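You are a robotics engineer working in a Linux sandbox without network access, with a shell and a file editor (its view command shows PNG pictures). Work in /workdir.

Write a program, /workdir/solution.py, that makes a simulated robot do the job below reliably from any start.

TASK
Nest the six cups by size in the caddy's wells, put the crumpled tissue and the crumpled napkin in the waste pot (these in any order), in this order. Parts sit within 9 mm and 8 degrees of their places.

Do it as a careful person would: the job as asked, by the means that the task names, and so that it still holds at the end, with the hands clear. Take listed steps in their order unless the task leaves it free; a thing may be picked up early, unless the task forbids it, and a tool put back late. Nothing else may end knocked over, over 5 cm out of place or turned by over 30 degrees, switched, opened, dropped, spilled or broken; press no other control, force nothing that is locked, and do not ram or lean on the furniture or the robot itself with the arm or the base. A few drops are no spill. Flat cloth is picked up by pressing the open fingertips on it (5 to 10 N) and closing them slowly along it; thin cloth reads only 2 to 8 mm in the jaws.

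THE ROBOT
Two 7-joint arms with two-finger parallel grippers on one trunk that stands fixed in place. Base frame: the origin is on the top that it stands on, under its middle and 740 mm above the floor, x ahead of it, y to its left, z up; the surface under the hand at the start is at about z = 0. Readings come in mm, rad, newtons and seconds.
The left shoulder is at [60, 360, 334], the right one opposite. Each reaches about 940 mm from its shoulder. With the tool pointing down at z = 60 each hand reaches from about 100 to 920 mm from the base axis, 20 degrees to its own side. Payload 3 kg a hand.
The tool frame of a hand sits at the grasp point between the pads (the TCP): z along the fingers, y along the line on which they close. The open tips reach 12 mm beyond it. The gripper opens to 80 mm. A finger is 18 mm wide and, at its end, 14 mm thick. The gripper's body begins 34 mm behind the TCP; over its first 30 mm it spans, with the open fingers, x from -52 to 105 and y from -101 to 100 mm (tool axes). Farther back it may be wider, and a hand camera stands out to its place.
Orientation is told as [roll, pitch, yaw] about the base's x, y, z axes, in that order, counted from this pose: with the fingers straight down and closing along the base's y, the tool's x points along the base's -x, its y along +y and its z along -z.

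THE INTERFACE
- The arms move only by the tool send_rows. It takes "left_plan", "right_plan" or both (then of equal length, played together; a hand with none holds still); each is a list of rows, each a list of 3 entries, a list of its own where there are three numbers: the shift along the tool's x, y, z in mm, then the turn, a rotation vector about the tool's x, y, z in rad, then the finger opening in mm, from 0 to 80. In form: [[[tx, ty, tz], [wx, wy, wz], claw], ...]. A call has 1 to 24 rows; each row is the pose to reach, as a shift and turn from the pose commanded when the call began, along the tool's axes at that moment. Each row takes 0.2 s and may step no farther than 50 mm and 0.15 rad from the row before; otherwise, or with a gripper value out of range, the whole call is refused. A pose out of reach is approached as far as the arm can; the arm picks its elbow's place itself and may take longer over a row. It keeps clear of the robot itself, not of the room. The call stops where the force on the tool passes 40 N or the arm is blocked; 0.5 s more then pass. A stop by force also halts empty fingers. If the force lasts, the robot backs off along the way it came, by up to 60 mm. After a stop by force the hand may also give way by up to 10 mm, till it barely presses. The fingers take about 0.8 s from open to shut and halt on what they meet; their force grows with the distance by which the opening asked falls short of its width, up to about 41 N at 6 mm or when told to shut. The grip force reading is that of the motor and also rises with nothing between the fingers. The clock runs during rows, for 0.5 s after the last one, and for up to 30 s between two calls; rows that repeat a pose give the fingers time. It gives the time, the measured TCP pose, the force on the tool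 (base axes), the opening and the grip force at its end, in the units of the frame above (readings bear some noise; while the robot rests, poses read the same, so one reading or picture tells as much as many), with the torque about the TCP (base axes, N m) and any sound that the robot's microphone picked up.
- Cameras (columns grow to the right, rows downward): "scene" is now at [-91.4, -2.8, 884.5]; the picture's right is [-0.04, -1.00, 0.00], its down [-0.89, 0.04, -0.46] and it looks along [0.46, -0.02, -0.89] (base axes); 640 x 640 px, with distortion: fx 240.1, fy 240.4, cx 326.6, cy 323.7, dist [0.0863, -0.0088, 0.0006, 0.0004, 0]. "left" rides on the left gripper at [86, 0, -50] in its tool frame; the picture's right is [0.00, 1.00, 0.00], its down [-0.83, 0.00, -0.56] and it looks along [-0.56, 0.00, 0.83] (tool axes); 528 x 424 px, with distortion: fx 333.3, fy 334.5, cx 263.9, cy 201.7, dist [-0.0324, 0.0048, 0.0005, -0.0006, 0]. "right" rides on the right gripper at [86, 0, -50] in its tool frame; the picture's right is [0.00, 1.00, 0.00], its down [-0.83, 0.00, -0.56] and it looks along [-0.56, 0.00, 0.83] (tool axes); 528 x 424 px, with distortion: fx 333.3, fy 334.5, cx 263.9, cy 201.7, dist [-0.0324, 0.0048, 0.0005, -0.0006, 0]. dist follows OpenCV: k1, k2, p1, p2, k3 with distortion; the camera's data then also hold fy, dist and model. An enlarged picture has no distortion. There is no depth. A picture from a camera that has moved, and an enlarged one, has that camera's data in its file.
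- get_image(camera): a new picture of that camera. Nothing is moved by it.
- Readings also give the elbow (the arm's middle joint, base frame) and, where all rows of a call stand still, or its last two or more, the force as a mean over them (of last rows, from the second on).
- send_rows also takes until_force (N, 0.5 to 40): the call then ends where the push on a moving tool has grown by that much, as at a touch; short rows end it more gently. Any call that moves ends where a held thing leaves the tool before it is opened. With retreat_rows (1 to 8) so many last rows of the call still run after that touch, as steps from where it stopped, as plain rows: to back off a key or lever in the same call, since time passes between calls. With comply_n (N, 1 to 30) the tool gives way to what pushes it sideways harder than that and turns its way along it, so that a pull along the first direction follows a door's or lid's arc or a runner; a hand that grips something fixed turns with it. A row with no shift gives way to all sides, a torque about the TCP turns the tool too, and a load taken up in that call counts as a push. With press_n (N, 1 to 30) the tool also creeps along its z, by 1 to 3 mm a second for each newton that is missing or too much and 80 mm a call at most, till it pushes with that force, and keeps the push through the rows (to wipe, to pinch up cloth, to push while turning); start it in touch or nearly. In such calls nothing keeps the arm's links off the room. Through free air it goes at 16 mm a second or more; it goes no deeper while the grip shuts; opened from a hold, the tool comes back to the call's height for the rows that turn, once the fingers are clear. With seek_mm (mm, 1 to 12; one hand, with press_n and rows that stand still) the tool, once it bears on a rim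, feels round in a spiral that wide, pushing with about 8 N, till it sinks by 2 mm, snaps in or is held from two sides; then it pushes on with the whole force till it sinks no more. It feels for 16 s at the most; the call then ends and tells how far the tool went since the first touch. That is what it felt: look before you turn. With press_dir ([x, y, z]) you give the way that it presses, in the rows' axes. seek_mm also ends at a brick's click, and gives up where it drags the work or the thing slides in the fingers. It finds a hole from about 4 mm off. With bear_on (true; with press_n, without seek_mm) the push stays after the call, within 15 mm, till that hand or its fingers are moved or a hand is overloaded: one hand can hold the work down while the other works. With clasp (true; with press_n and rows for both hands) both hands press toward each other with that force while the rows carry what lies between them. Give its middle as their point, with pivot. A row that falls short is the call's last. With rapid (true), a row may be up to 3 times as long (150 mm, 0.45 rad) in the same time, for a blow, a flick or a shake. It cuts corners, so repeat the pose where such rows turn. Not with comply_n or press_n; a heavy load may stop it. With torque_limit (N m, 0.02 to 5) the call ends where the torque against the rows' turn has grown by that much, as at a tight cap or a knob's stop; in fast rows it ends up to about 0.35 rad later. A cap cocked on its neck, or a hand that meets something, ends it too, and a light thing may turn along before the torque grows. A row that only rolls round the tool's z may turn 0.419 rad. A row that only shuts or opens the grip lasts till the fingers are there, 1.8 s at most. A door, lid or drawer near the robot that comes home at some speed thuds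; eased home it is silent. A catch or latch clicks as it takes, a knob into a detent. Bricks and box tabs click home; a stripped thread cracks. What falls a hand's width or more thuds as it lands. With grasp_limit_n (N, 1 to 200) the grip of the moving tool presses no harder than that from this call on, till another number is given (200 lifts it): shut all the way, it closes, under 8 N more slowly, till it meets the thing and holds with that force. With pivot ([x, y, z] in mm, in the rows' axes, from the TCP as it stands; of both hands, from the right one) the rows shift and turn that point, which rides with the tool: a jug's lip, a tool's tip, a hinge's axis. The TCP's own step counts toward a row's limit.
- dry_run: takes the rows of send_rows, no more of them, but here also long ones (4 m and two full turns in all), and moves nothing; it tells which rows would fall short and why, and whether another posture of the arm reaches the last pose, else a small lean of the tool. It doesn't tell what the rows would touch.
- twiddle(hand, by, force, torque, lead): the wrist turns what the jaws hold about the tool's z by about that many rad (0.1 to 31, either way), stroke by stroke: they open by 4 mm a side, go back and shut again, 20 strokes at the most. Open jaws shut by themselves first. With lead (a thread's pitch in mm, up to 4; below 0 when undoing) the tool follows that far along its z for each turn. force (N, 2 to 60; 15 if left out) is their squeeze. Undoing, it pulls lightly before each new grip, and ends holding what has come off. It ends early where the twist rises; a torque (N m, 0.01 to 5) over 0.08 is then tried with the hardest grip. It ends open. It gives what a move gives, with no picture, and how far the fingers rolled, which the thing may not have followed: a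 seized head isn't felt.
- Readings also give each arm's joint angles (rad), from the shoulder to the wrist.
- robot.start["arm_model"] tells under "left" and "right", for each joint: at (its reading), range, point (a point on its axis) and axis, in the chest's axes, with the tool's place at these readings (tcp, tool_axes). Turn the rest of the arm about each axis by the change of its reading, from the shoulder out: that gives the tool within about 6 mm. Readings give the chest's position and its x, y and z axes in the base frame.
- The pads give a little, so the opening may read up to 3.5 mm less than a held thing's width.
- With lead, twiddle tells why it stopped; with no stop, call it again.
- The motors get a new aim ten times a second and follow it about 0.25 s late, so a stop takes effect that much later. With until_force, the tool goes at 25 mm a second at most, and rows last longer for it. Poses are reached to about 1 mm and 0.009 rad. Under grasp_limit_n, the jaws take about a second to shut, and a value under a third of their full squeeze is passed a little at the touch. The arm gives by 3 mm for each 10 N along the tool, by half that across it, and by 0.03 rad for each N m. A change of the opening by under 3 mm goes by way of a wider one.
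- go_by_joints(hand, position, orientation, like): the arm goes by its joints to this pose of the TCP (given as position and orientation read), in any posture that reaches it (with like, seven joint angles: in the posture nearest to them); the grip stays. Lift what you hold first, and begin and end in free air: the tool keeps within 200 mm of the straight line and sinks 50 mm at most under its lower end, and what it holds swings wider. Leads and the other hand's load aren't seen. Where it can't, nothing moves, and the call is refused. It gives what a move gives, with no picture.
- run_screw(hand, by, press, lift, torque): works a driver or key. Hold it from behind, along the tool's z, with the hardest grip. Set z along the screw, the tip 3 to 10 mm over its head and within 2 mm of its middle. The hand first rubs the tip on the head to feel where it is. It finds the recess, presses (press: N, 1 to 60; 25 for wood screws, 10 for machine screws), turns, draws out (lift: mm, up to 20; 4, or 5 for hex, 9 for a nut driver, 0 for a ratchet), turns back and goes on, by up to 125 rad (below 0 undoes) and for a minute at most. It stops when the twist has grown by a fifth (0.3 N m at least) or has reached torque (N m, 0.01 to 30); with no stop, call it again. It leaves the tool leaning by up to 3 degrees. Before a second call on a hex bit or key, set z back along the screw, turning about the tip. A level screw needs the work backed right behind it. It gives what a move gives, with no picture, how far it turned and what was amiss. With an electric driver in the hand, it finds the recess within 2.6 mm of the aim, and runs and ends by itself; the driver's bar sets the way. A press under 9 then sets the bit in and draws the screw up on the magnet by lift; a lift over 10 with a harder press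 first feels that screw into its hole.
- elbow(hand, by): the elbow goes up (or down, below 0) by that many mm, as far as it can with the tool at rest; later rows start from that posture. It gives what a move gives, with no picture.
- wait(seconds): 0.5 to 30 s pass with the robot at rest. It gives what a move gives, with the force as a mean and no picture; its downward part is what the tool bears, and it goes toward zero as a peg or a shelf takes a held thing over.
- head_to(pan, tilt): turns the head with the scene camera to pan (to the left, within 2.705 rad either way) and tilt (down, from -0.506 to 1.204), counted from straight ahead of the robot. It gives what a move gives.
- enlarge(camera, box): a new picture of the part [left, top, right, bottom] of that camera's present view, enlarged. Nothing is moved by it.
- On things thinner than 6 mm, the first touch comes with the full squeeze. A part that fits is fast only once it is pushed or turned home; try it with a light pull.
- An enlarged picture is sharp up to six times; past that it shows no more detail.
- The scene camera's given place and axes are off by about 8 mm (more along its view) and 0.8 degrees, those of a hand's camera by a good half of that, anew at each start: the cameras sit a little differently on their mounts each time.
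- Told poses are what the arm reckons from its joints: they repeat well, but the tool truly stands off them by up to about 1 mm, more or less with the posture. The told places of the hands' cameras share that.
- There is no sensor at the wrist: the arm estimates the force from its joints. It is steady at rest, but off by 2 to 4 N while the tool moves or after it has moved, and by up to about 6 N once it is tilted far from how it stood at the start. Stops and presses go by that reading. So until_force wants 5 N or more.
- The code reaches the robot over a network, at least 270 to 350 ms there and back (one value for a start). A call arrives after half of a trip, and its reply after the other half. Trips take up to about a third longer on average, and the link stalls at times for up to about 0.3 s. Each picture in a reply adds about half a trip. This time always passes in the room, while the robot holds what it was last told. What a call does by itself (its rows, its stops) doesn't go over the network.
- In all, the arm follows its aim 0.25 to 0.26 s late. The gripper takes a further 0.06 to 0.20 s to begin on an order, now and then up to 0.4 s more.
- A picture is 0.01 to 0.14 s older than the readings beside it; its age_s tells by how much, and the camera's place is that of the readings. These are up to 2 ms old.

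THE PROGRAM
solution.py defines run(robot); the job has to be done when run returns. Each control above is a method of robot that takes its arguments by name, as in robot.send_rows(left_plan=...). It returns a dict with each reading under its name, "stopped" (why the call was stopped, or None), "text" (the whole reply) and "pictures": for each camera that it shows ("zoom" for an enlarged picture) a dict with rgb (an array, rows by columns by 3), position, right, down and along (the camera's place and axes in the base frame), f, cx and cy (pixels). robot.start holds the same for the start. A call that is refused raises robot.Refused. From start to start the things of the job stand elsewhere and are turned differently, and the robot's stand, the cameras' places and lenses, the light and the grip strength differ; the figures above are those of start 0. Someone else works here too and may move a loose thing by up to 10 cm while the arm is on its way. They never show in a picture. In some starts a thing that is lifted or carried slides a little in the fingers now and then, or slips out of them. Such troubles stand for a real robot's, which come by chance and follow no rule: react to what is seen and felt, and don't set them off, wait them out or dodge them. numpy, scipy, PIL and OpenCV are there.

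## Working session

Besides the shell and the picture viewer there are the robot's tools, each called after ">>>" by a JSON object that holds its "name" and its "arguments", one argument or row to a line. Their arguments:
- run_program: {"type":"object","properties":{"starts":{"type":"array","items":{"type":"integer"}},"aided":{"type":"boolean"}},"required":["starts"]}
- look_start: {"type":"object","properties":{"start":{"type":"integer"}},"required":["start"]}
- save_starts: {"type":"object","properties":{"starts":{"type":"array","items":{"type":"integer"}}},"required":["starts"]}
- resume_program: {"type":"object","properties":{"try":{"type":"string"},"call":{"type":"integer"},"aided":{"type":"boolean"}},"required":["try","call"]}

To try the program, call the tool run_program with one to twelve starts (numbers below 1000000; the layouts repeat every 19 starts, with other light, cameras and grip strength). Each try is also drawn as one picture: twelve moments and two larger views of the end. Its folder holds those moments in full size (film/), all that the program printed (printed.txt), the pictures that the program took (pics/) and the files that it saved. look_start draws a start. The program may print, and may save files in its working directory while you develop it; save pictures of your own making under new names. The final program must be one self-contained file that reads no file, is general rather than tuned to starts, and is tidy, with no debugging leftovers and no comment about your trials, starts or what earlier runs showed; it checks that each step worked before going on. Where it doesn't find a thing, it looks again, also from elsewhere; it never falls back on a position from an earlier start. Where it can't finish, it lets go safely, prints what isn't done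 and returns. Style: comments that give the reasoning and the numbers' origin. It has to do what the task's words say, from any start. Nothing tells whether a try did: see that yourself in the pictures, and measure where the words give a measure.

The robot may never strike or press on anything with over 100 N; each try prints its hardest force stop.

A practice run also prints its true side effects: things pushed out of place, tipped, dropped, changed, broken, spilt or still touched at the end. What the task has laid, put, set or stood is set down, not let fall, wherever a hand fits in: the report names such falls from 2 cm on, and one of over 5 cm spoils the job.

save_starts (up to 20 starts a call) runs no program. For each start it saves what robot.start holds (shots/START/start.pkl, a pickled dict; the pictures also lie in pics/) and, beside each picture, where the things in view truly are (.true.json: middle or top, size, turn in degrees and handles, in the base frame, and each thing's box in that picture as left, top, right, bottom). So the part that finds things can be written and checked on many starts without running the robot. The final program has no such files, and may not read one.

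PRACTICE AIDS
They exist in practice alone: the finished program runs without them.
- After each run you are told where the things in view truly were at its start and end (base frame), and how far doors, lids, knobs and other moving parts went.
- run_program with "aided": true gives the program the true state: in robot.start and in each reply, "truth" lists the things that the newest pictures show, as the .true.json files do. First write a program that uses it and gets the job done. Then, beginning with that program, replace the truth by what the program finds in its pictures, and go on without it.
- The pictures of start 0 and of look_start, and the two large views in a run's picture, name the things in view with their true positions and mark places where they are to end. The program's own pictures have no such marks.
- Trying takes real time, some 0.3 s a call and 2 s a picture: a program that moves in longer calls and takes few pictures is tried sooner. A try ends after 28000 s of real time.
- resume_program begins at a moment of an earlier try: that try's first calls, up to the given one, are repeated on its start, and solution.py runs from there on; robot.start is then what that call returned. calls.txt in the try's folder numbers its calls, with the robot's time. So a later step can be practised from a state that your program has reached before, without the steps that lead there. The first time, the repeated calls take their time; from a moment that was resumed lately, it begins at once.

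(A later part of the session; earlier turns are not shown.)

```bash
cd /workdir && head -c 29000 src/f_job.py
```

```text
# ---------------------------------------------------------------------------------------------
# The job
# ---------------------------------------------------------------------------------------------

YAWS = np.arange(24) * np.pi / 12
# Leaning the camera's side down by more than 0.2 would show it a held cup's rim edge on.
CUP_LEANS = np.array([pitched(angle) for angle in (0.0, 0.15, 0.3, -0.18)])
STEEP_LEANS = np.array([pitched(angle) for angle in (0.43, 0.55)])   # too poor a hold and view for nesting
WAD_LEANS = np.array([pitched(angle) for angle in (0.0, 0.15, 0.3, 0.45, -0.15, -0.3, -0.45)])
POT_LEANS = np.array([[roll, pitch, 0] for roll in (0.0, 0.12, -0.12) for pitch in (0.0, 0.1, 0.2, 0.3, 0.4)])
SPREAD = 3.5   # the gap asked beyond the touch: presses with about 20 N and leaves the cup round
WAD_GRIP_Z, WAD_GRIP_N = 21.0, 15.0   # the tips then reach 4 mm under a wad's widest part
ROUNDS = 24   # eight things, and twice as many rounds again for setbacks


@dataclass
class Plan:
    cost: float
    arm: Arm
    thing: Thing
    pick: Pose
    place: Pose
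    travel: float   # the TCP's height on the way


@dataclass
class Hold:
    """A held cup: the middles of its rim and foot, in the tool frame."""
    size: CupSize
    rim: np.ndarray
    foot: np.ndarray
    bias: np.ndarray   # where the camera sees the rim, less where it is: up to 4 mm from so close

    def standing(self, pose, foot):
        """The pose, nearly the given one, that has the cup upright with its foot at that place."""
        axis = turn_z(-pose.yaw) @ pose.axes @ (self.rim - self.foot)
        upright = Pose(np.zeros(3), pose.yaw, pose.lean + np.cross(axis / np.linalg.norm(axis), UP))
        return upright.moved(foot - upright.to_base(self.foot))


class Job:
    def __init__(self, robot):
        self.robot = robot
        self.arms = [Arm(robot, name) for name in SIDE]
        self.room = Room(self.arms)
        self.mounts = {camera: np.zeros(6) for camera in ("scene", *SIDE)}
        self.setbacks = dict.fromkeys(self.arms, 0)

    # ----- Looking -----

    def head_view(self):
        """The table in two enlargements; the plain picture has only 4 mm a pixel there."""
        whole = View("scene", self.robot.start["pictures"]["scene"])
        low, high = TABLE
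        corners = whole.project(np.array([[x, y, z] for x in (low[0], high[0]) for y in (low[1], high[1]) for z in (0, 100)]))
        left, right = corners[:, 0].min(), corners[:, 0].max()
        row, side = (corners[:, 1].min() + corners[:, 1].max()) / 2, (right - left) / 2 + 4
        tiles = [self.robot.enlarge(camera="scene", box=[int(x), int(row - side / 2), int(x) + int(side), int(row - side / 2) + int(side)])
                 for x in (left, right - side)]
        return View("scene", joined(*(tile["pictures"]["zoom"] for tile in tiles))).mounted(self.mounts["scene"])

    def picture(self, arm):
        return View(arm.name, self.robot.get_image(camera=arm.name)["pictures"][arm.name]).mounted(self.mounts[arm.name])

    def hand_view(self, arm):
        return arm.hide_fingers(self.picture(arm))

    def look_from(self, arm, target, yaw, slant, height):
        """A picture of target from about that direction; None if the arm can't get there."""
        for other in self.arms:
            if other is not arm:
                other.park()
        arm.rise(self.room.tallest() + 50)
        height = max(height, self.room.tallest() + 55)
        for turn in (0.0, 0.45, -0.45, 0.9, -0.9):
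            pose = arm.viewpoint(target, yaw + turn, slant, height)
            if arm.strain(pose) < 4 and self.room.clearance(arm, pose) > 30 and arm.first_miss(pose) is None:
                arm.opening = 80.0
                arm.go(pose)
                return self.hand_view(arm)

    def search_views(self, arm):
        """Pictures from above of this arm's half of the table, first of what its shoulder hides."""
        for x, y, turn in ((250, 380, -1.6), (520, 300, -0.6), (220, 130, 0.0), (560, 30, 0.0), (300, 450, 1.2)):
            target = np.array([x, arm.side * y], float)
            view = self.look_from(arm, target, arm.bearing(target) + arm.side * turn, 0.25, 360.0)
            if view:
                yield view

    def find_caddy(self):
        """Park the arms and find the caddy; returns the picture that shows it."""
        for _ in range(2):
            for arm in self.arms:
                arm.park()
            view = self.head_view()
            caddy = find_caddy(view, *TABLE)
            if caddy:
                self.room.caddy = caddy
                return view
        raise Setback("the caddy is not to be seen")

    def well_rings(self, view, caddy):
        rings = [trace_ring(view, caddy.place(size.well_u), size.well_radius, size.well_height, 6.0, 0.5)
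                 for size in (SMALL, LARGE)]
        return [ring for ring in rings if ring]

    def calibrate(self):
        """Correct the three cameras' mounts: a foot has only 5 mm of play in its well. Each hand looks
        at the wells from three sides, heights and slants, and at the cups on its half of the table."""
        room = self.room
        view = self.find_caddy()
        rings = self.well_rings(view, room.caddy) + room.take_stock(view, *TABLE)
        for arm in self.arms:
            for turn, slant, height in ((-1.7, 0.15, 230.0), (-0.5, 0.5, 225.0), (0.9, 0.25, 300.0)):
                at = room.caddy.at
                view = self.look_from(arm, at, arm.bearing(at) + arm.side * turn, slant, height)
                caddy = view and find_caddy(view, at - 120, at + 120)
                if caddy:
                    room.caddy = caddy
                    rings += self.well_rings(view, caddy) + room.take_stock(view, *TABLE)
            for view in islice(self.search_views(arm), 2):
                rings += room.take_stock(view, *TABLE)
        self.mounts, misfit = fit_mounts(rings)
        LOG('calibrated %d rings misfit %.2f %s' % (len(rings), misfit, [(c, sum(r.view.camera == c for r in rings)) for c in self.mounts]))  #DEV
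        _pk.dump(self.mounts, open('mounts.pkl', 'wb'))  #DEV
        if misfit > 1.5 or any(sum(ring.view.camera == camera for ring in rings) < 4 for camera in self.mounts):
            raise Setback("the cameras don't agree yet")

    def survey(self, kinds):
        """Bring the places up to date. What the head camera misses of these kinds, the hands search for."""
        self.room.take_stock(self.find_caddy(), *TABLE)
        views = chain.from_iterable(self.search_views(arm) for arm in self.arms)
        while any(self.room.missing(kind) for kind in kinds):
            view = next(views, None)
            if view is None:
                break
            LOG('searching')  #DEV
            self.room.take_stock(view, *TABLE)
        for arm in self.arms:
            arm.park()
        CHECK_ROOM(self.room)  #DEV

    # ----- Planning -----

    def travel_height(self, kind):
        """High enough for what hangs under the hand to pass 22 mm over everything."""
        return max(250.0, self.room.tallest() + kind.height + 22)

    def rated(self, arm, at, yaws, leans, travel, **how):
        """The usable poses at a place, each with its cost."""
        poses = [Pose(at, arm.wound(at, yaw), lean) for yaw in yaws for lean in leans]
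        costs = [self.room.cost(arm, pose, travel, **how) for pose in poses]
        return {pose: cost for pose, cost in zip(poses, costs) if cost < np.inf}

    def picks(self, arm, thing, leans, travel):
        """The usable poses for taking hold of a thing."""
        kind = thing.kind
        if kind is not WAD:
            return self.rated(arm, lifted(thing.at, kind.height - kind.depth), YAWS, leans, travel, skip=thing)
        picks = self.rated(arm, lifted(thing.at, WAD_GRIP_Z), YAWS, leans, travel, skip=thing,
                           shape=np.vstack([HAND, OPEN_FINGERS]))
        # The narrower the grip, the deeper the fingers can go into the pot.
        return {pose: cost + (thing.width(pose.yaw + np.pi / 2) - 35) / 4 for pose, cost in picks.items()}

    def pot_places(self, arm, travel):
        """The jaws only fit along the pot's long side, and the stacks beside it want the hand leaned
        away. The first wad goes to the far wall, the second beside it, onto its shoulder."""
        u, lowest = ((10.0, 48.0), (-8.0, 57.0))[self.room.done[WAD]]
        at, yaw, places = self.room.caddy.place(POT_U + u), self.room.caddy.yaw, {}
        for z, turn in product((lowest, lowest + 5, 70.0), (0, 1)):
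            rated = self.rated(arm, lifted(at, z), [yaw + turn * np.pi], (-1) ** turn * POT_LEANS, travel)
            places |= {pose: cost + (z - lowest) / 2.5 + 15 * abs(pose.lean[0]) for pose, cost in rated.items()}
        return places

    def places(self, arm, thing, leans, travel, spot=None):
        """The usable poses for setting a thing down on a spot of the table, else in the caddy."""
        room, kind = self.room, thing.kind
        if spot is not None:
            return self.picks(arm, replace(thing, at=spot), leans, travel)
        if kind is WAD:
            return self.pot_places(arm, travel)
        at = lifted(room.caddy.place(kind.well_u), room.seat(kind) + kind.height - kind.depth)
        return self.rated(arm, at, YAWS, leans, travel, skip=thing)

    def plan(self, things, arms, spot=None):
        """The easiest way to move one of these things that an arm can really follow, or None.
        A cup has to keep its lean from pick to place."""
        options = []
        for arm, thing in product(arms, things):
            travel = self.travel_height(thing.kind)
            cup_leans = CUP_LEANS if spot is None else np.vstack([CUP_LEANS, STEEP_LEANS])
            for leans in [WAD_LEANS] if thing.kind is WAD else cup_leans[:, None]:
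                picks = self.picks(arm, thing, leans, travel)
                options.append((arm, thing, travel, picks, picks and self.places(arm, thing, leans, travel, spot)))
        return self.choose(options)

    def choose(self, options):
        """Try the best pairs of pick and place in dry runs. A refused pose also counts against the
        poses that are like it, so that unlike ways get their turn."""
        for tries in range(24):
            plans = [Plan(picks[pick] + places[place] + 0.1 * abs(pick.yaw - place.yaw) + self.setbacks[arm]
                          + apart(pick.at, arm.shoulder) / 1000, arm, thing, pick, place, travel)
                     for arm, thing, travel, picks, places in options
                     for pick, place in product(sorted(picks, key=picks.get)[:8], sorted(places, key=places.get)[:8])]
            if not plans:
                return None
            plan = min(plans, key=lambda plan: plan.cost)
            arm, over_pick, over_place = plan.arm, plan.pick.at_height(plan.travel), plan.place.at_height(plan.travel)
            for idle in self.arms:
                if idle is not arm:
                    nearest = min(plan.pick.at, plan.place.at, key=lambda at: apart(at, idle.shoulder))
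                    idle.park(idle.bearing(nearest) if apart(nearest, idle.shoulder) < 300 else None)
            miss = arm.first_miss(over_pick, plan.pick, over_pick, over_place, plan.place)
            if miss is None:
                LOG('plan %s %s at %s cost %.1f pick yaw %.2f lean %.2f room %.0f place yaw %.2f lean %s z %.0f room %.0f refusals %d' % (arm.name, plan.thing.kind.name, plan.thing.at.round(), plan.cost, plan.pick.yaw, plan.pick.lean[1], self.room.clearance(arm, plan.pick, plan.thing), plan.place.yaw, plan.place.lean[:2].round(2), plan.place.at[2], self.room.clearance(arm, plan.place, plan.thing), tries))  #DEV
                return plan
            refused = plan.pick if miss < 3 else plan.place
            for poses in (poses for option in options if option[0] is arm for poses in option[3:]):
                poses.pop(refused, None)
                for pose in poses:
                    unlike = np.append((pose.lean - refused.lean) / 0.1, [pose.yaw - refused.yaw, apart(pose.at, refused.at) / 20])
                    poses[pose] += 3 * np.exp(-unlike @ unlike)

    def make_way(self, thing):
        """Where no arm can take a thing straight to the caddy: set aside a large cup that crowds it or
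        its well, or else set the thing itself down where both arms reach it."""
        ends = [thing.at, self.room.caddy.place(getattr(thing.kind, "well_u", POT_U))]
        crowding = [cup for cup in self.room.things(LARGE)
                    if thing.kind is SMALL and min(apart(cup.at, end) for end in ends) < 160]
        for mover in crowding + [thing] * (apart(thing.at, MIDDLE) > 130):
            for spot in self.room.free_spots(mover)[:6:2]:
                plan = self.plan([mover], self.arms, spot)
                if plan:
                    return plan, spot
        raise Setback(f"no arm has a clear way to a {thing.kind.name}")

    # ----- Handling -----

    def confirm(self, arm, thing, shaded=False):
        """Look for a thing where it was. Someone may have moved it, or a neighbour, meanwhile.
        Close under the hand a rim is shaded and partly hidden, so less of it has to do."""
        view, kind, room = self.hand_view(arm), thing.kind, self.room
        if shaded and kind is not WAD:
            ring = trace_ring(view, thing.at, kind.radius, kind.height, 6.0, 0.45)
            LOG('near ring %s' % (ring and (round(ring.share, 2), round(ring.radius, 1)),), 2)  #DEV
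            if ring:
                room.loose.append(Thing(kind, ring.at))
        else:
            room.take_stock(view, thing.at - 160, thing.at + 160)
        room.loose = [other for other in room.loose if other is not thing]
        seen = [new for new in room.things(kind) if apart(new.at, thing.at) < 20]
        if not seen:
            raise Setback(f"the {kind.name} is no longer where it was")
        CHECK_THING(seen[0])  #DEV
        return seen[0]

    def approach(self, plan, spot):
        """Come down until the fingertips are 14 mm over the thing, looking on the way.
        Returns the plan, with the thing's place as seen from there."""
        arm, kind = plan.arm, plan.thing.kind
        arm.opening = WAD_OPENING if kind is WAD else kind.slim
        arm.go(plan.pick.at_height(plan.travel))
        thing = self.confirm(arm, plan.thing)
        if kind is WAD or self.room.clearance(arm, plan.pick, thing) < 6:   # only now is a wad's width well seen
            plan = self.plan([thing], [arm], spot)
            if plan is None:
                raise Setback(f"there is no room round the {kind.name}")
            arm.go(plan.pick.at_height(plan.travel))
        near = lifted(thing.at, kind.height + (26 if kind is WAD else 40))
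        arm.go(plan.pick.moved(near), step=25.0)
        thing = self.confirm(arm, thing, shaded=True)
        return replace(plan, thing=thing, pick=plan.pick.moved(lifted(thing.at, plan.pick.at[2])))

    def lower(self, arm, pose):
        """Move over a pose, then down to it, stopping at a touch. Returns how far it stopped short."""
        arm.go(pose.at_height(arm.aim.at[2]), step=25.0)
        arm.attempt(pose, step=20.0, until_force=TOUCH)
        return arm.measured().at[2] - pose.at[2]

    def see_hold(self, arm, hold, afresh=False):
        """Check that the cup still hangs on the fingers, and measure it again if it has slid or if
        asked to. Returns the hold, and the picture with cup and fingers left out."""
        size, pose, view = hold.size, arm.measured(), self.picture(arm)
        if arm.gap > arm.opening - 1:   # nothing holds the fingers back
            raise Setback(f"the {size.name} is not on the fingers")
        rim, foot = pose.to_base(hold.rim), pose.to_base(hold.foot)
        seen = find_held_rim(view, size, rim + hold.bias)
        slid = np.zeros(3) if seen is None else seen - hold.bias - rim
        LOG('hold slid %s gap %.1f' % (seen if seen is None else slid[2].round(1), arm.gap), 2)  #DEV
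        if afresh or abs(slid[2]) > 2:
            rim, foot = rim + slid, foot + slid
            view.hide(cone(rim + hold.bias, 0.0, rim + hold.bias, size.radius + 2))   # it may hide the foot
            found = find_foot(view, size, foot)
            LOG('   foot moved %s' % (None if found is None else (found - foot).round(1),), 2)  #DEV
            foot = foot if found is None else found
        CHECK_HOLD(size, rim, foot)  #DEV
        view.hide(cone(foot, size.foot + 1.5, rim + hold.bias, size.radius + 3))
        return replace(hold, rim=pose.to_tool(rim), foot=pose.to_tool(foot)), arm.hide_fingers(view)

    def pick_cup(self, plan):
        arm, size = plan.arm, plan.thing.kind
        if self.lower(arm, plan.pick) > 3:
            raise Setback(f"the fingers met something over the {size.name}")
        arm.fingers(size.touch + SPREAD)
        # The spread fingers have centred the cup on themselves; it still stands on the table.
        pose = arm.measured()
        rim, foot = (lifted(pose.at[:2], z) for z in (size.height, 0.0))
        seen = find_held_rim(self.picture(arm), size, rim)
        LOG('spread gap %.1f bias %s' % (arm.gap, seen if seen is None else (seen - rim)[2]), 2)  #DEV
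        if seen is None or abs(seen - rim)[2] > 7:
            raise Setback(f"the fingers are not in the {size.name}")
        self.room.loose.remove(plan.thing)
        # The next look is taken just off the table, where a poor hold would do no harm.
        arm.go(pose.at_height(pose.at[2] + 15), step=10.0)
        hold, _ = self.see_hold(arm, Hold(size, pose.to_tool(rim), pose.to_tool(foot), seen - rim), afresh=True)
        if arm.measured().to_base(hold.foot)[2] < 10:
            raise Setback(f"the {size.name} slides off the fingers")
        return hold

    def see_mouth(self, view, size, near):
        """The middle of the ring that the cup is to enter. None if the caddy has been moved."""
        radius, top = self.room.mouth(size)
        ring = trace_ring(view, near, radius, top, 6.0)
        LOG('mouth %s' % (ring and (ring.at.round(1), (ring.at - near).round(1), round(ring.radius - radius, 2), round(ring.share, 2)),), 2)  #DEV
        if ring and abs(ring.radius - radius) < 1.5:
            return ring.at

    def refind_caddy(self, plan):
        """With a thing in hand: find the caddy again, and a pose for setting the thing down in it."""
        arm, room = plan.arm, self.room
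        arm.rise(plan.travel)
        at = room.caddy.at
        room.caddy = find_caddy(self.hand_view(arm), at - 130, at + 130) or room.caddy
        places = self.places(arm, plan.thing, [plan.pick.lean], plan.travel)
        onward = self.choose([(arm, plan.thing, plan.travel, {arm.aim: 0.0}, places)])
        if onward is None:
            raise Setback("the caddy is out of this arm's reach")
        return replace(plan, place=onward.place)

    def nest(self, plan, hold):
        """Carry a held cup to its well and seat it."""
        arm, size, room = plan.arm, hold.size, self.room
        for _ in range(3):
            well, (_, top) = room.caddy.place(size.well_u), room.mouth(size)
            arm.go(hold.standing(plan.place, lifted(well, plan.travel - size.height)), step=35.0)
            hold, view = self.see_hold(arm, hold)
            mouth = self.see_mouth(view, size, well)
            if mouth is not None:
                arm.go(hold.standing(plan.place, lifted(mouth, top + 12)), step=25.0)
                # From here the cup hides half of the mouth, so this look only tells that it is still there.
                hold, view = self.see_hold(arm, hold)
                again = self.see_mouth(view, size, mouth)
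                if again is not None and apart(again, mouth) < 4:
                    # Aiming 1 mm under the seat keeps the push small, though a stop comes 0.25 s late.
                    short = self.lower(arm, hold.standing(plan.place, lifted(mouth, room.seat(size) - 1)))
                    LOG('seated short %.1f force %s' % (short, arm.reading('force')), 2)  #DEV
                    if 2 < short < 14:   # the walls rub before the cup is home
                        short = self.lower(arm, hold.standing(plan.place, lifted(mouth, room.seat(size) - 1)))
                        LOG('seated again %.1f force %s' % (short, arm.reading('force')), 2)  #DEV
                    if short < 14:   # on the well's edge it would be 22, on a rim 57
                        return self.leave_stack(arm, size)
            plan = self.refind_caddy(plan)
        raise Setback(f"the {size.name} doesn't go into its place")

    def leave_stack(self, arm, size):
        """Let go, and check by the height of the top rim that the stack has grown by one nested cup."""
        room = self.room
        well, top = room.caddy.place(size.well_u), room.seat(size) + size.height
        arm.fingers(size.slim)
        arm.go(arm.aim.at_height(top + 90), step=25.0)
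        ring = trace_ring(self.hand_view(arm), well, size.radius, top, 8.0, 0.5)
        LOG('stack %s' % (ring and (ring.centre - lifted(well, top)).round(1),))  #DEV
        if ring is None or np.linalg.norm(ring.centre - lifted(well, top)) > 9:
            raise Setback(f"the {size.name} doesn't sit in its stack")
        room.done[size] += 1

    def stand(self, arm, hold, pose, spot):
        """Set a held cup down on the table."""
        arm.go(hold.standing(pose, lifted(spot, arm.measured().to_base(hold.foot)[2])), step=35.0)
        hold, _ = self.see_hold(arm, hold)
        arm.go(hold.standing(pose, lifted(spot, 15.0)), step=25.0)
        self.lower(arm, hold.standing(pose, lifted(spot, -1.0)))
        arm.fingers(hold.size.slim)
        self.room.loose.append(Thing(hold.size, spot))

    def move_cup(self, plan, spot):
        arm, size = plan.arm, plan.thing.kind
        try:
            hold = self.pick_cup(plan)
        except Setback:
            self.lower(arm, plan.pick.at_height(min(arm.aim.at[2], plan.pick.at[2] + 3)))
            arm.fingers(size.slim)
            raise
        try:
            arm.go(arm.aim.at_height(plan.travel), step=30.0)
            if spot is None:
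                self.nest(plan, hold)
            else:
                self.stand(arm, hold, plan.place, spot)
        except Setback as why:
            LOG('carry setback: %s' % why)  #DEV
            if arm.opening > size.slim:   # still spread: take the cup back to where it stood
                arm.rise(plan.travel)
                self.stand(arm, hold, plan.pick, plan.thing.at)
            raise

    def check_wad(self, arm):
        if arm.gap < 15:
            raise Setback("the wad is not in the jaws")

    def bin(self, plan):
        """Carry a held wad into the pot and let go of it there."""
        arm, room = plan.arm, self.room
        for _ in range(3):
            arm.go(plan.place.at_height(plan.travel), step=35.0)
            plan = self.refind_caddy(plan)
            arm.go(plan.place.at_height(plan.travel), step=35.0)
            arm.go(plan.place.at_height(POT_TOP + 40), step=25.0)
            self.check_wad(arm)
            # A finger is 14.5 thick up to 6 behind the TCP and then gains 0.66 a mm. Opened by 4, both
            # have to fit the pot's 90 with 4 to spare, or they would wedge and lift the caddy.
            spare = (86 - 4 - arm.gap) / 2 - 14.5
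            place = plan.place.at_height(max(plan.place.at[2], POT_TOP - 6 - max(spare, 0) / 0.66))
            self.hand_view(arm)  #DEV
            short = self.lower(arm, place)
            LOG('pot gap %.1f z %.1f short %.1f' % (arm.gap, arm.aim.at[2], short))  #DEV
            if arm.aim.at[2] < POT_TOP:   # the wad hangs under the TCP, so it is inside
                self.check_wad(arm)
                arm.fingers(arm.gap + 4)
                arm.go(arm.aim.at_height(plan.travel), step=20.0)
                self.look_from(arm, room.caddy.place(POT_U), plan.place.yaw, 0.15, 200.0)
                room.done[WAD] += 1
                return
            arm.rise(plan.travel)
        raise Setback("the wad doesn't go into the pot")

    def lay(self, arm, pose):
        """Lay a held wad on the table."""
        arm.go(pose.at_height(arm.aim.at[2]), step=35.0)
        arm.go(pose.at_height(pose.at[2] + 25), step=25.0)
        self.lower(arm, pose)
        arm.fingers(WAD_OPENING)

    def move_wad(self, plan, spot):
        arm = plan.arm
        if self.lower(arm, plan.pick) > 4:
            raise Setback("the fingers met something beside the wad")
        arm.fingers(0.0, grasp_limit_n=WAD_GRIP_N)
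        LOG('wad gap %.1f' % arm.gap, 2)  #DEV
        self.room.loose.remove(plan.thing)
        try:
            self.check_wad(arm)
            arm.go(arm.aim.at_height(plan.travel), step=30.0)
            self.check_wad(arm)
            if spot is None:
                self.bin(plan)
            else:
                self.lay(arm, plan.place)
        except Setback as why:
            LOG('carry setback: %s' % why)  #DEV
            if arm.opening == 0 and arm.gap > 15:   # still held: take it back to where it lay
                arm.rise(plan.travel)
                self.lay(arm, plan.pick)
            raise

    # ----- The whole -----

    def one_round(self, kind):
        # Cups that aren't accounted for could be hit; wads are too low for that.
        self.survey({SMALL, LARGE, kind})
        things = self.room.things(kind)
        if not things:
            raise Setback(f"no further {kind.name} is to be seen")
        plan, spot = self.plan(things, self.arms), None
        if plan is None:
            plan, spot = self.make_way(things[0])
        try:
            plan = self.approach(plan, spot)
            (self.move_wad if plan.thing.kind is WAD else self.move_cup)(plan, spot)
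        except Setback:
            self.setbacks[plan.arm] += 0.3   # in time the other arm gets a turn
            raise

    def work(self):
        calibrated = False
        for _ in range(ROUNDS):
            kinds = [kind for kind in ORDER if self.room.done[kind] < kind.count]
            if not kinds:
                break
            try:
                if not calibrated:
                    self.calibrate()
                    calibrated = True
                self.one_round(kinds[0])
            except Setback as why:
                print(f"Setback: {why}.")
                _S['sb'] = _S.get('sb', 0) + 1  #DEV
                if _S['sb'] > 6: break  #DEV
        for arm in self.arms:
            arm.park()
        self.survey(())
        for kind in ORDER:
            print(f"{kind.name}s in the caddy: {self.room.done[kind]} of {kind.count}")


def run(robot):
    robot = SPY(robot)  #DEV
    Job(robot).work()
```

```bash
cd /workdir && cat src/z_dev.py; cat lg.sh; cat show.py; cat vis.py; cat t17.py; cat src/lay.py; cat xb.sh; ls runs | tail -20
```

```text
import pickle as _pk
_S = {'t': 0.0, 'truth': [], 'n': 0, 'log': open('log.txt', 'w') if __name__ != 'vis' else None}
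def LOG(text, level=1):
    if _S['log'] is None: return
    line = '%6.1f #%d %s' % (_S['t'], _S['n'], str(text).replace('np.float64', '').replace('array', '').replace('\n', ' '))
    _S['log'].write(line + '\n'); _S['log'].flush()
_print = print
def print(*a):
    LOG(' '.join(map(str, a))); _print(*a)
class SPY:
    def __init__(s, r): s.r, s.start, s.Refused = r, r.start, r.Refused
    def __getattr__(s, n):
        def f(**k):
            _S['n'] += 1
            rep = getattr(s.r, n)(**k)
            _S['t'] = rep.get('time_s', _S['t'])
            if rep.get('truth'):
                _S['truth'] = rep['truth'] + ([o for o in _S['truth'] if o not in rep['truth']] if n == 'enlarge' and _S.get('last') == 'enlarge' else [])
            _S['last'] = n
            if n in ('get_image', 'enlarge'):
                import sys; fr = sys._getframe(); tags = []
                while fr: tags.append(fr.f_code.co_name); fr = fr.f_back
                p = list(rep['pictures'].values())[0]
                _S.setdefault('pics', []).append(dict(n=_S['n'], position=p['position'], cx=p['cx'], tags=tags[1:7], truth=rep.get('truth'), rep={a: b for a, b in rep.items() if a not in ('pictures', 'truth', 'text')}))
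                _pk.dump(_S['pics'], open('pics.pkl', 'wb'))
            if 'thud' in rep.get('text', '') or 'ound' in rep.get('text', '').replace('round', ''): LOG('TEXT ' + rep['text'][:300])
            return rep
        return f
def _near(kind, at):
    key = {'small cup': 'small', 'large cup': 'large', 'paper wad': 'crumpled', 'caddy': 'caddy'}[kind]
    c = [o for o in _S['truth'] if key in o['name']]
    return min(c, key=lambda o: apart(o['centre'], at)) if c else None
def CHECK_THING(t):
    o = _near(t.kind.name, t.at)
    LOG('seen %s %s err %s' % (t.kind.name, t.at.round(1), o and (t.at - o['centre'][:2]).round(1)), 2)
def CHECK_ROOM(room):
    o = _near('caddy', room.caddy.at)
    out = 'survey caddy %s %.0f err %s' % (room.caddy.at.round(), np.degrees(wrap(room.caddy.yaw)), o and ((room.caddy.at - o['centre'][:2]).round(), round(np.degrees(wrap(room.caddy.yaw - np.radians(o['yaw']))), 1)))
    for t in room.loose:
        o = _near(t.kind.name, t.at); out += ' %s%s%s' % (t.kind.name[0], t.at.round().astype(int), 'e%.0f' % apart(o['centre'], t.at) if o else '')
    LOG(out)
def CHECK_HOLD(size, rim, foot):
    o = _near(size.name, rim)
    if o and abs(o['centre'][2] - (rim + foot)[2] / 2) < 40: LOG('   true: mid err %s tilt %s (seen %.1f) foot z err %.1f' % (((rim + foot) / 2 - o['centre']).round(1), o['tilt'], np.degrees(apart(rim, foot) / size.height), foot[2] - o['foot_top_z'][0]), 2)
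#!/bin/bash
# lg.sh RUN [extra grep -v]
grep -v "score\|contrast\|survey\|short r\|short l\|wall ${2:+\|$2}" runs/$1/log.txt | cut -c1-${W:-170}
"""python3 show.py RUN COLS n n n … : pictures by the log's call numbers"""
import sys,pickle,glob,json,numpy as np,mont
def files(run):
    P=pickle.load(open(run+'/pics.pkl','rb')); F=[f for f in sorted(glob.glob(run+'/pics/*.json'),key=lambda f:int(f.split('/')[-1].split('_')[0])) if '/000_' not in f and 'true' not in f]
    out={}; j=0
    for p in P:
        while j<len(F):
            d=json.load(open(F[j])); j+=1
            if np.allclose(d['position'],p['position'],atol=.2) and abs(d['cx']-p['cx'])<.2: p['file']=F[j-1].replace('.json','.png'); out[p['n']]=p; break
    return out
if __name__=='__main__':
    run=glob.glob('runs/'+sys.argv[1])[0]; P=files(run)
    fs=[P[max(k for k in P if k<=int(n))]['file'] for n in sys.argv[3:]]; print(fs); mont.mont(fs,cols=int(sys.argv[2]),w=528)
import numpy as np,cv2,dev,time,json,glob,geo
for f in ('a_head','b_things','c_view','d_arm','e_room','f_job','z_dev'): exec(open('/workdir/src/'+f+'.py').read(),globals())
print=_print
def LOG(t,l=1): print('  ',t)
def pic(f):
    d=geo.load(f.replace('.png','')); 
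    for k in ('position','right','down','along'): d[k]=np.array(d[k])
    V=View('scene' if 'zoom' in f else 'left' if 'left' in f else 'right',d); m=f.split('/pics')[0]+'/mounts.pkl'
    import os
    return V.mounted(_pk.load(open(m,'rb'))[V.camera]) if os.path.exists(m) else V
def hand_pose(V):
    # tool pose from the told camera
    c,s=np.cos(.595),np.sin(.595); C=np.array([[0,1,0],[-c,0,-s],[-s,0,c]]); axes=np.array([V.picture[k] for k in ('right','down','along')]).T@C
    return V.picture['position']-axes@CAMERA_PLACE,axes
from vis import *
import pickle
from src.lay import LAY
class R: 
    start=pickle.load(open('shots/9/start.pkl','rb'))
job=Job(R()); room=job.room; room.done[SMALL]=room.done[LARGE]=3
for L,lay in enumerate(LAY):
  room.caddy=Caddy(np.array(lay[0][1:3]),np.radians(lay[0][3])); s='L%d %s'%(L,lay[0][1:])
  for done in (0,1):
    room.done[WAD]=done
    for arm in job.arms:
        r=sorted(((c,p) for p,c in job.pot_places(arm,250.).items()),key=lambda x:x[0])
        s+=' | %s '%arm.name[0]+('c%.1f z%.0f l%s r%.0f'%(r[0][0],r[0][1].at[2],r[0][1].lean[:2].round(2),room.clearance(arm,r[0][1])) if r else '-')
  print(s)
LAY = [[('caddy', 268.0, 17.0, -105.0), ('small', 232.0, -232.0, 120.0), ('small', 483.0, 203.0, -9.0), ('small', 417.0, -82.0, -69.0), ('large', 273.0, 249.0, 168.0), ('large', 445.0, 329.0, 38.0), ('large', 427.0, -258.0, -11.0), ('tissue', 282.0, -323.0, 74.0), ('waste', 247.0, -61.0, -105.0), ('napkin', 263.0, 416.0, -51.0)], [('caddy', 325.0, -100.0, -90.0), ('small', 167.0, -220.0, 20.0), ('small', 591.0, -97.0, 71.0), ('small', 444.0, -240.0, -76.0), ('large', 163.0, 124.0, -160.0), ('large', 533.0, 105.0, 142.0), ('large', 340.0, -310.0, -84.0), ('tissue', 310.0, -413.0, 25.0), ('waste', 325.0, -181.0, -90.0), ('napkin', 298.0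, 326.0, 133.0)], [('caddy', 314.0, -122.0, -94.0), ('small', 191.0, -242.0, -31.0), ('small', 532.0, -53.0, 80.0), ('small', 442.0, -85.0, -173.0), ('large', 208.0, 155.0, 44.0), ('large', 475.0, 122.0, 106.0), ('large', 488.0, -292.0, 83.0), ('tissue', 352.0, -359.0, -58.0), ('waste', 308.0, -203.0, -94.0), ('napkin', 387.0, 287.0, -100.0)], [('caddy', 278.0, -61.0, -103.0), ('small', 356.0, -318.0, 103.0), ('small', 419.0, -111.0, 69.0), ('small', 525.0, -75.0, -83.0), ('large', 130.0, 159.0, -41.0), ('large', 473.0, 106.0, -110.0), ('large', 502.0, -288.0, -4.0), ('tissue', 263.0, -433.0, 112.0), ('waste', 260.0, -140.0, -103.0), ('napkin', 401.0, 310.0, 35.0)], [('caddy', 312.0, -26.0, -114.0), ('small', 111.0, -125.0, 1.0), ('small', 557.0, -3.0, -108.0), ('small', 513.0, -135.0, 75.0), ('large', 132.0, 98.0, 74.0), ('large', 502.0, 182.0, -177.0), ('large', 394.0, -298.0, -29.0), ('tissue', 256.0, -205.0, -140.0), ('waste', 279.0, -100.0, -114.0), ('napkin', 233.0, 301.0, -124.0)], [('caddy', 186.0, -82.0, -176.0), ('small', 110.0, -220.0, 123.0), ('small', 388.0, -30.0, -132.0), ('small', 459.0, -134.0, 111.0), ('large', 294.0, 131.0, -64.0), ('large', 484.0, 158.0, 151.0), ('large', 354.0, -257.0, 164.0), ('tissue', 210.0, -266.0, 164.0), ('waste', 105.0, -87.0, -176.0), ('napkin', 215.0, 268.0, 54.0)], [('caddy', 321.0, -12.0, 64.0), ('small', 122.0, -90.0, 176.0), ('small', 513.0, 49.0, -127.0), ('small', 486.0, -134.0, 34.0), ('large', 106.0, 141.0, -134.0), ('large', 577.0, 172.0, 170.0), ('large', 332.0, -246.0, 146.0), ('tissue', 456.0, -302.0, 78.0), ('waste', 357.0, 61.0, 64.0), ('napkin', 314.0, 346.0, -117.0)], [('caddy', 283.0, 4.0, -94.0), ('small', 164.0, -144.0, -69.0), ('small', 427.0, -52.0, -99.0), ('small', 531.0, -14.0, -152.0), ('large', 198.0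, 239.0, -61.0), ('large', 631.0, 148.0, -40.0), ('large', 434.0, -255.0, -18.0), ('tissue', 287.0, -258.0, -148.0), ('waste', 277.0, -76.0, -94.0), ('napkin', 509.0, 236.0, 122.0)], [('caddy', 263.0, 58.0, -88.0), ('small', 272.0, -239.0, -179.0), ('small', 413.0, 139.0, -71.0), ('small', 408.0, -85.0, 35.0), ('large', 229.0, 326.0, -122.0), ('large', 471.0, 274.0, -89.0), ('large', 392.0, -212.0, 92.0), ('tissue', 258.0, -335.0, 167.0), ('waste', 266.0, -23.0, -88.0), ('napkin', 360.0, 298.0, 112.0)], [('caddy', 227.0, -39.0, -94.0), ('small', 246.0, -251.0, 82.0), ('small', 599.0, 18.0, -10.0), ('small', 395.0, -7.0, -177.0), ('large', 331.0, 190.0, 168.0), ('large', 516.0, 264.0, 152.0), ('large', 417.0, -206.0, -99.0), ('tissue', 378.0, -348.0, 72.0), ('waste', 222.0, -119.0, -94.0), ('napkin', 366.0, 322.0, 118.0)], [('caddy', 366.0, -40.0, -87.0), ('small', 343.0, -313.0, 10.0), ('small', 552.0, 0.0, 81.0), ('small', 542.0, -96.0, 168.0), ('large', 206.0, 187.0, 51.0), ('large', 544.0, 176.0, -158.0), ('large', 471.0, -281.0, 58.0), ('tissue', 211.0, -308.0, -74.0), ('waste', 370.0, -121.0, -87.0), ('napkin', 405.0, 281.0, -145.0)], [('caddy', 293.0, 50.0, -93.0), ('small', 151.0, -154.0, 28.0), ('small', 477.0, 50.0, 132.0), ('small', 495.0, -171.0, 106.0), ('large', 355.0, 306.0, -111.0), ('large', 579.0, 200.0, -122.0), ('large', 384.0, -171.0, 95.0), ('tissue', 435.0, -353.0, 149.0), ('waste', 289.0, -31.0, -93.0), ('napkin', 344.0, 429.0, -90.0)], [('caddy', 260.0, -37.0, 42.0), ('small', 182.0, -237.0, 68.0), ('small', 600.0, 14.0, 149.0), ('small', 478.0, 11.0, -113.0), ('large', 195.0, 250.0, 151.0), ('large', 346.0, 179.0, -163.0), ('large', 364.0, -316.0, 149.0), ('tissue', 232.0, -329.0, -153.0), ('waste', 319.0, 18.0, 42.0), ('napkin', 426.0, 335.0, -103.0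)], [('caddy', 269.0, 72.0, -82.0), ('small', 296.0, -134.0, -157.0), ('small', 582.0, 77.0, -138.0), ('small', 467.0, -5.0, -154.0), ('large', 217.0, 298.0, -127.0), ('large', 517.0, 225.0, 176.0), ('large', 506.0, -152.0, -30.0), ('tissue', 302.0, -294.0, 112.0), ('waste', 280.0, -8.0, -82.0), ('napkin', 387.0, 411.0, -141.0)], [('caddy', 231.0, -133.0, -36.0), ('small', 224.0, -341.0, 109.0), ('small', 469.0, -69.0, -145.0), ('small', 569.0, -144.0, 97.0), ('large', 329.0, 111.0, -176.0), ('large', 570.0, 113.0, -99.0), ('large', 443.0, -308.0, 109.0), ('tissue', 437.0, -421.0, 63.0), ('waste', 296.0, -181.0, -36.0), ('napkin', 356.0, 299.0, -36.0)], [('caddy', 201.0, 43.0, 22.0), ('small', 189.0, -162.0, -175.0), ('small', 531.0, 61.0, 26.0), ('small', 425.0, -2.0, -105.0), ('large', 292.0, 288.0, -108.0), ('large', 511.0, 219.0, -83.0), ('large', 465.0, -253.0, 67.0), ('tissue', 193.0, -263.0, 140.0), ('waste', 276.0, 73.0, 22.0), ('napkin', 322.0, 447.0, -49.0)], [('caddy', 329.0, -171.0, 27.0), ('small', 223.0, -368.0, -145.0), ('small', 549.0, -47.0, -104.0), ('small', 555.0, -155.0, 136.0), ('large', 316.0, 115.0, 143.0), ('large', 463.0, 85.0, -92.0), ('large', 464.0, -359.0, 18.0), ('tissue', 342.0, -318.0, 76.0), ('waste', 402.0, -135.0, 27.0), ('napkin', 278.0, 326.0, 128.0)], [('caddy', 250.0, -13.0, -90.0), ('small', 264.0, -269.0, -131.0), ('small', 389.0, 78.0, 80.0), ('small', 426.0, -93.0, -105.0), ('large', 143.0, 216.0, -38.0), ('large', 280.0, 220.0, -88.0), ('large', 390.0, -243.0, 144.0), ('tissue', 404.0, -361.0, 156.0), ('waste', 250.0, -94.0, -90.0), ('napkin', 457.0, 344.0, -39.0)], [('caddy', 338.0, -95.0, -92.0), ('small', 212.0, -207.0, 157.0), ('small', 475.0, -57.0, 112.0), ('small', 496.0, -241.0, 142.0), ('large', 317.0, 146.0, -74.0),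 ('large', 631.0, -39.0, 22.0), ('large', 481.0, -393.0, -49.0), ('tissue', 316.0, -350.0, 171.0), ('waste', 336.0, -176.0, -92.0), ('napkin', 276.0, 315.0, 140.0)]]
#!/bin/bash
python3 build.py; cat $1 >> solution.py
011_start0
011_start9
012_start0
012_start9
013_start0
013_start9
014_start0
014_start9
015_start0
015_start9
016_start5
017_start5
018_start0
018_start5
018_start9
019_start5
020_start5
021_start16
021_start17
021_start5
```

```bash
cd /workdir && grep -n -i "force\|stop" runs/021_start5/calls.txt | head -20; cat runs/021_start5/printed.txt | tail -20; head -30 runs/021_start5/calls.txt | cut -c1-250
```

```text
Setback: the small cup is no longer where it was.
Setback: no arm has a clear way to a small cup.
Setback: no arm has a clear way to a small cup.
Setback: no arm has a clear way to a small cup.
Setback: no arm has a clear way to a small cup.
Setback: no arm has a clear way to a small cup.
Setback: no arm has a clear way to a small cup.
small cups in the caddy: 2 of 3
large cups in the caddy: 0 of 3
paper wads in the caddy: 0 of 2
1 3.0 s go_by_joints
2 4.6 s send_rows
3 6.9 s go_by_joints
4 7.2 s enlarge
5 7.7 s enlarge
6 10.2 s dry_run
7 15.8 s send_rows
8 18.6 s send_rows
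9 18.9 s get_image
10 20.4 s dry_run
11 24.8 s send_rows
12 25.1 s get_image
13 26.8 s dry_run
14 30.5 s send_rows
15 30.8 s get_image
16 32.7 s dry_run
17 36.3 s send_rows
18 36.5 s get_image
19 37.9 s dry_run
20 40.5 s send_rows
21 40.8 s get_image
22 44.4 s go_by_joints
23 44.6 s dry_run
24 50.4 s send_rows
25 52.2 s send_rows
26 52.4 s get_image
27 54.1 s dry_run
28 57.7 s send_rows
29 58.0 s get_image
30 59.8 s dry_run
```

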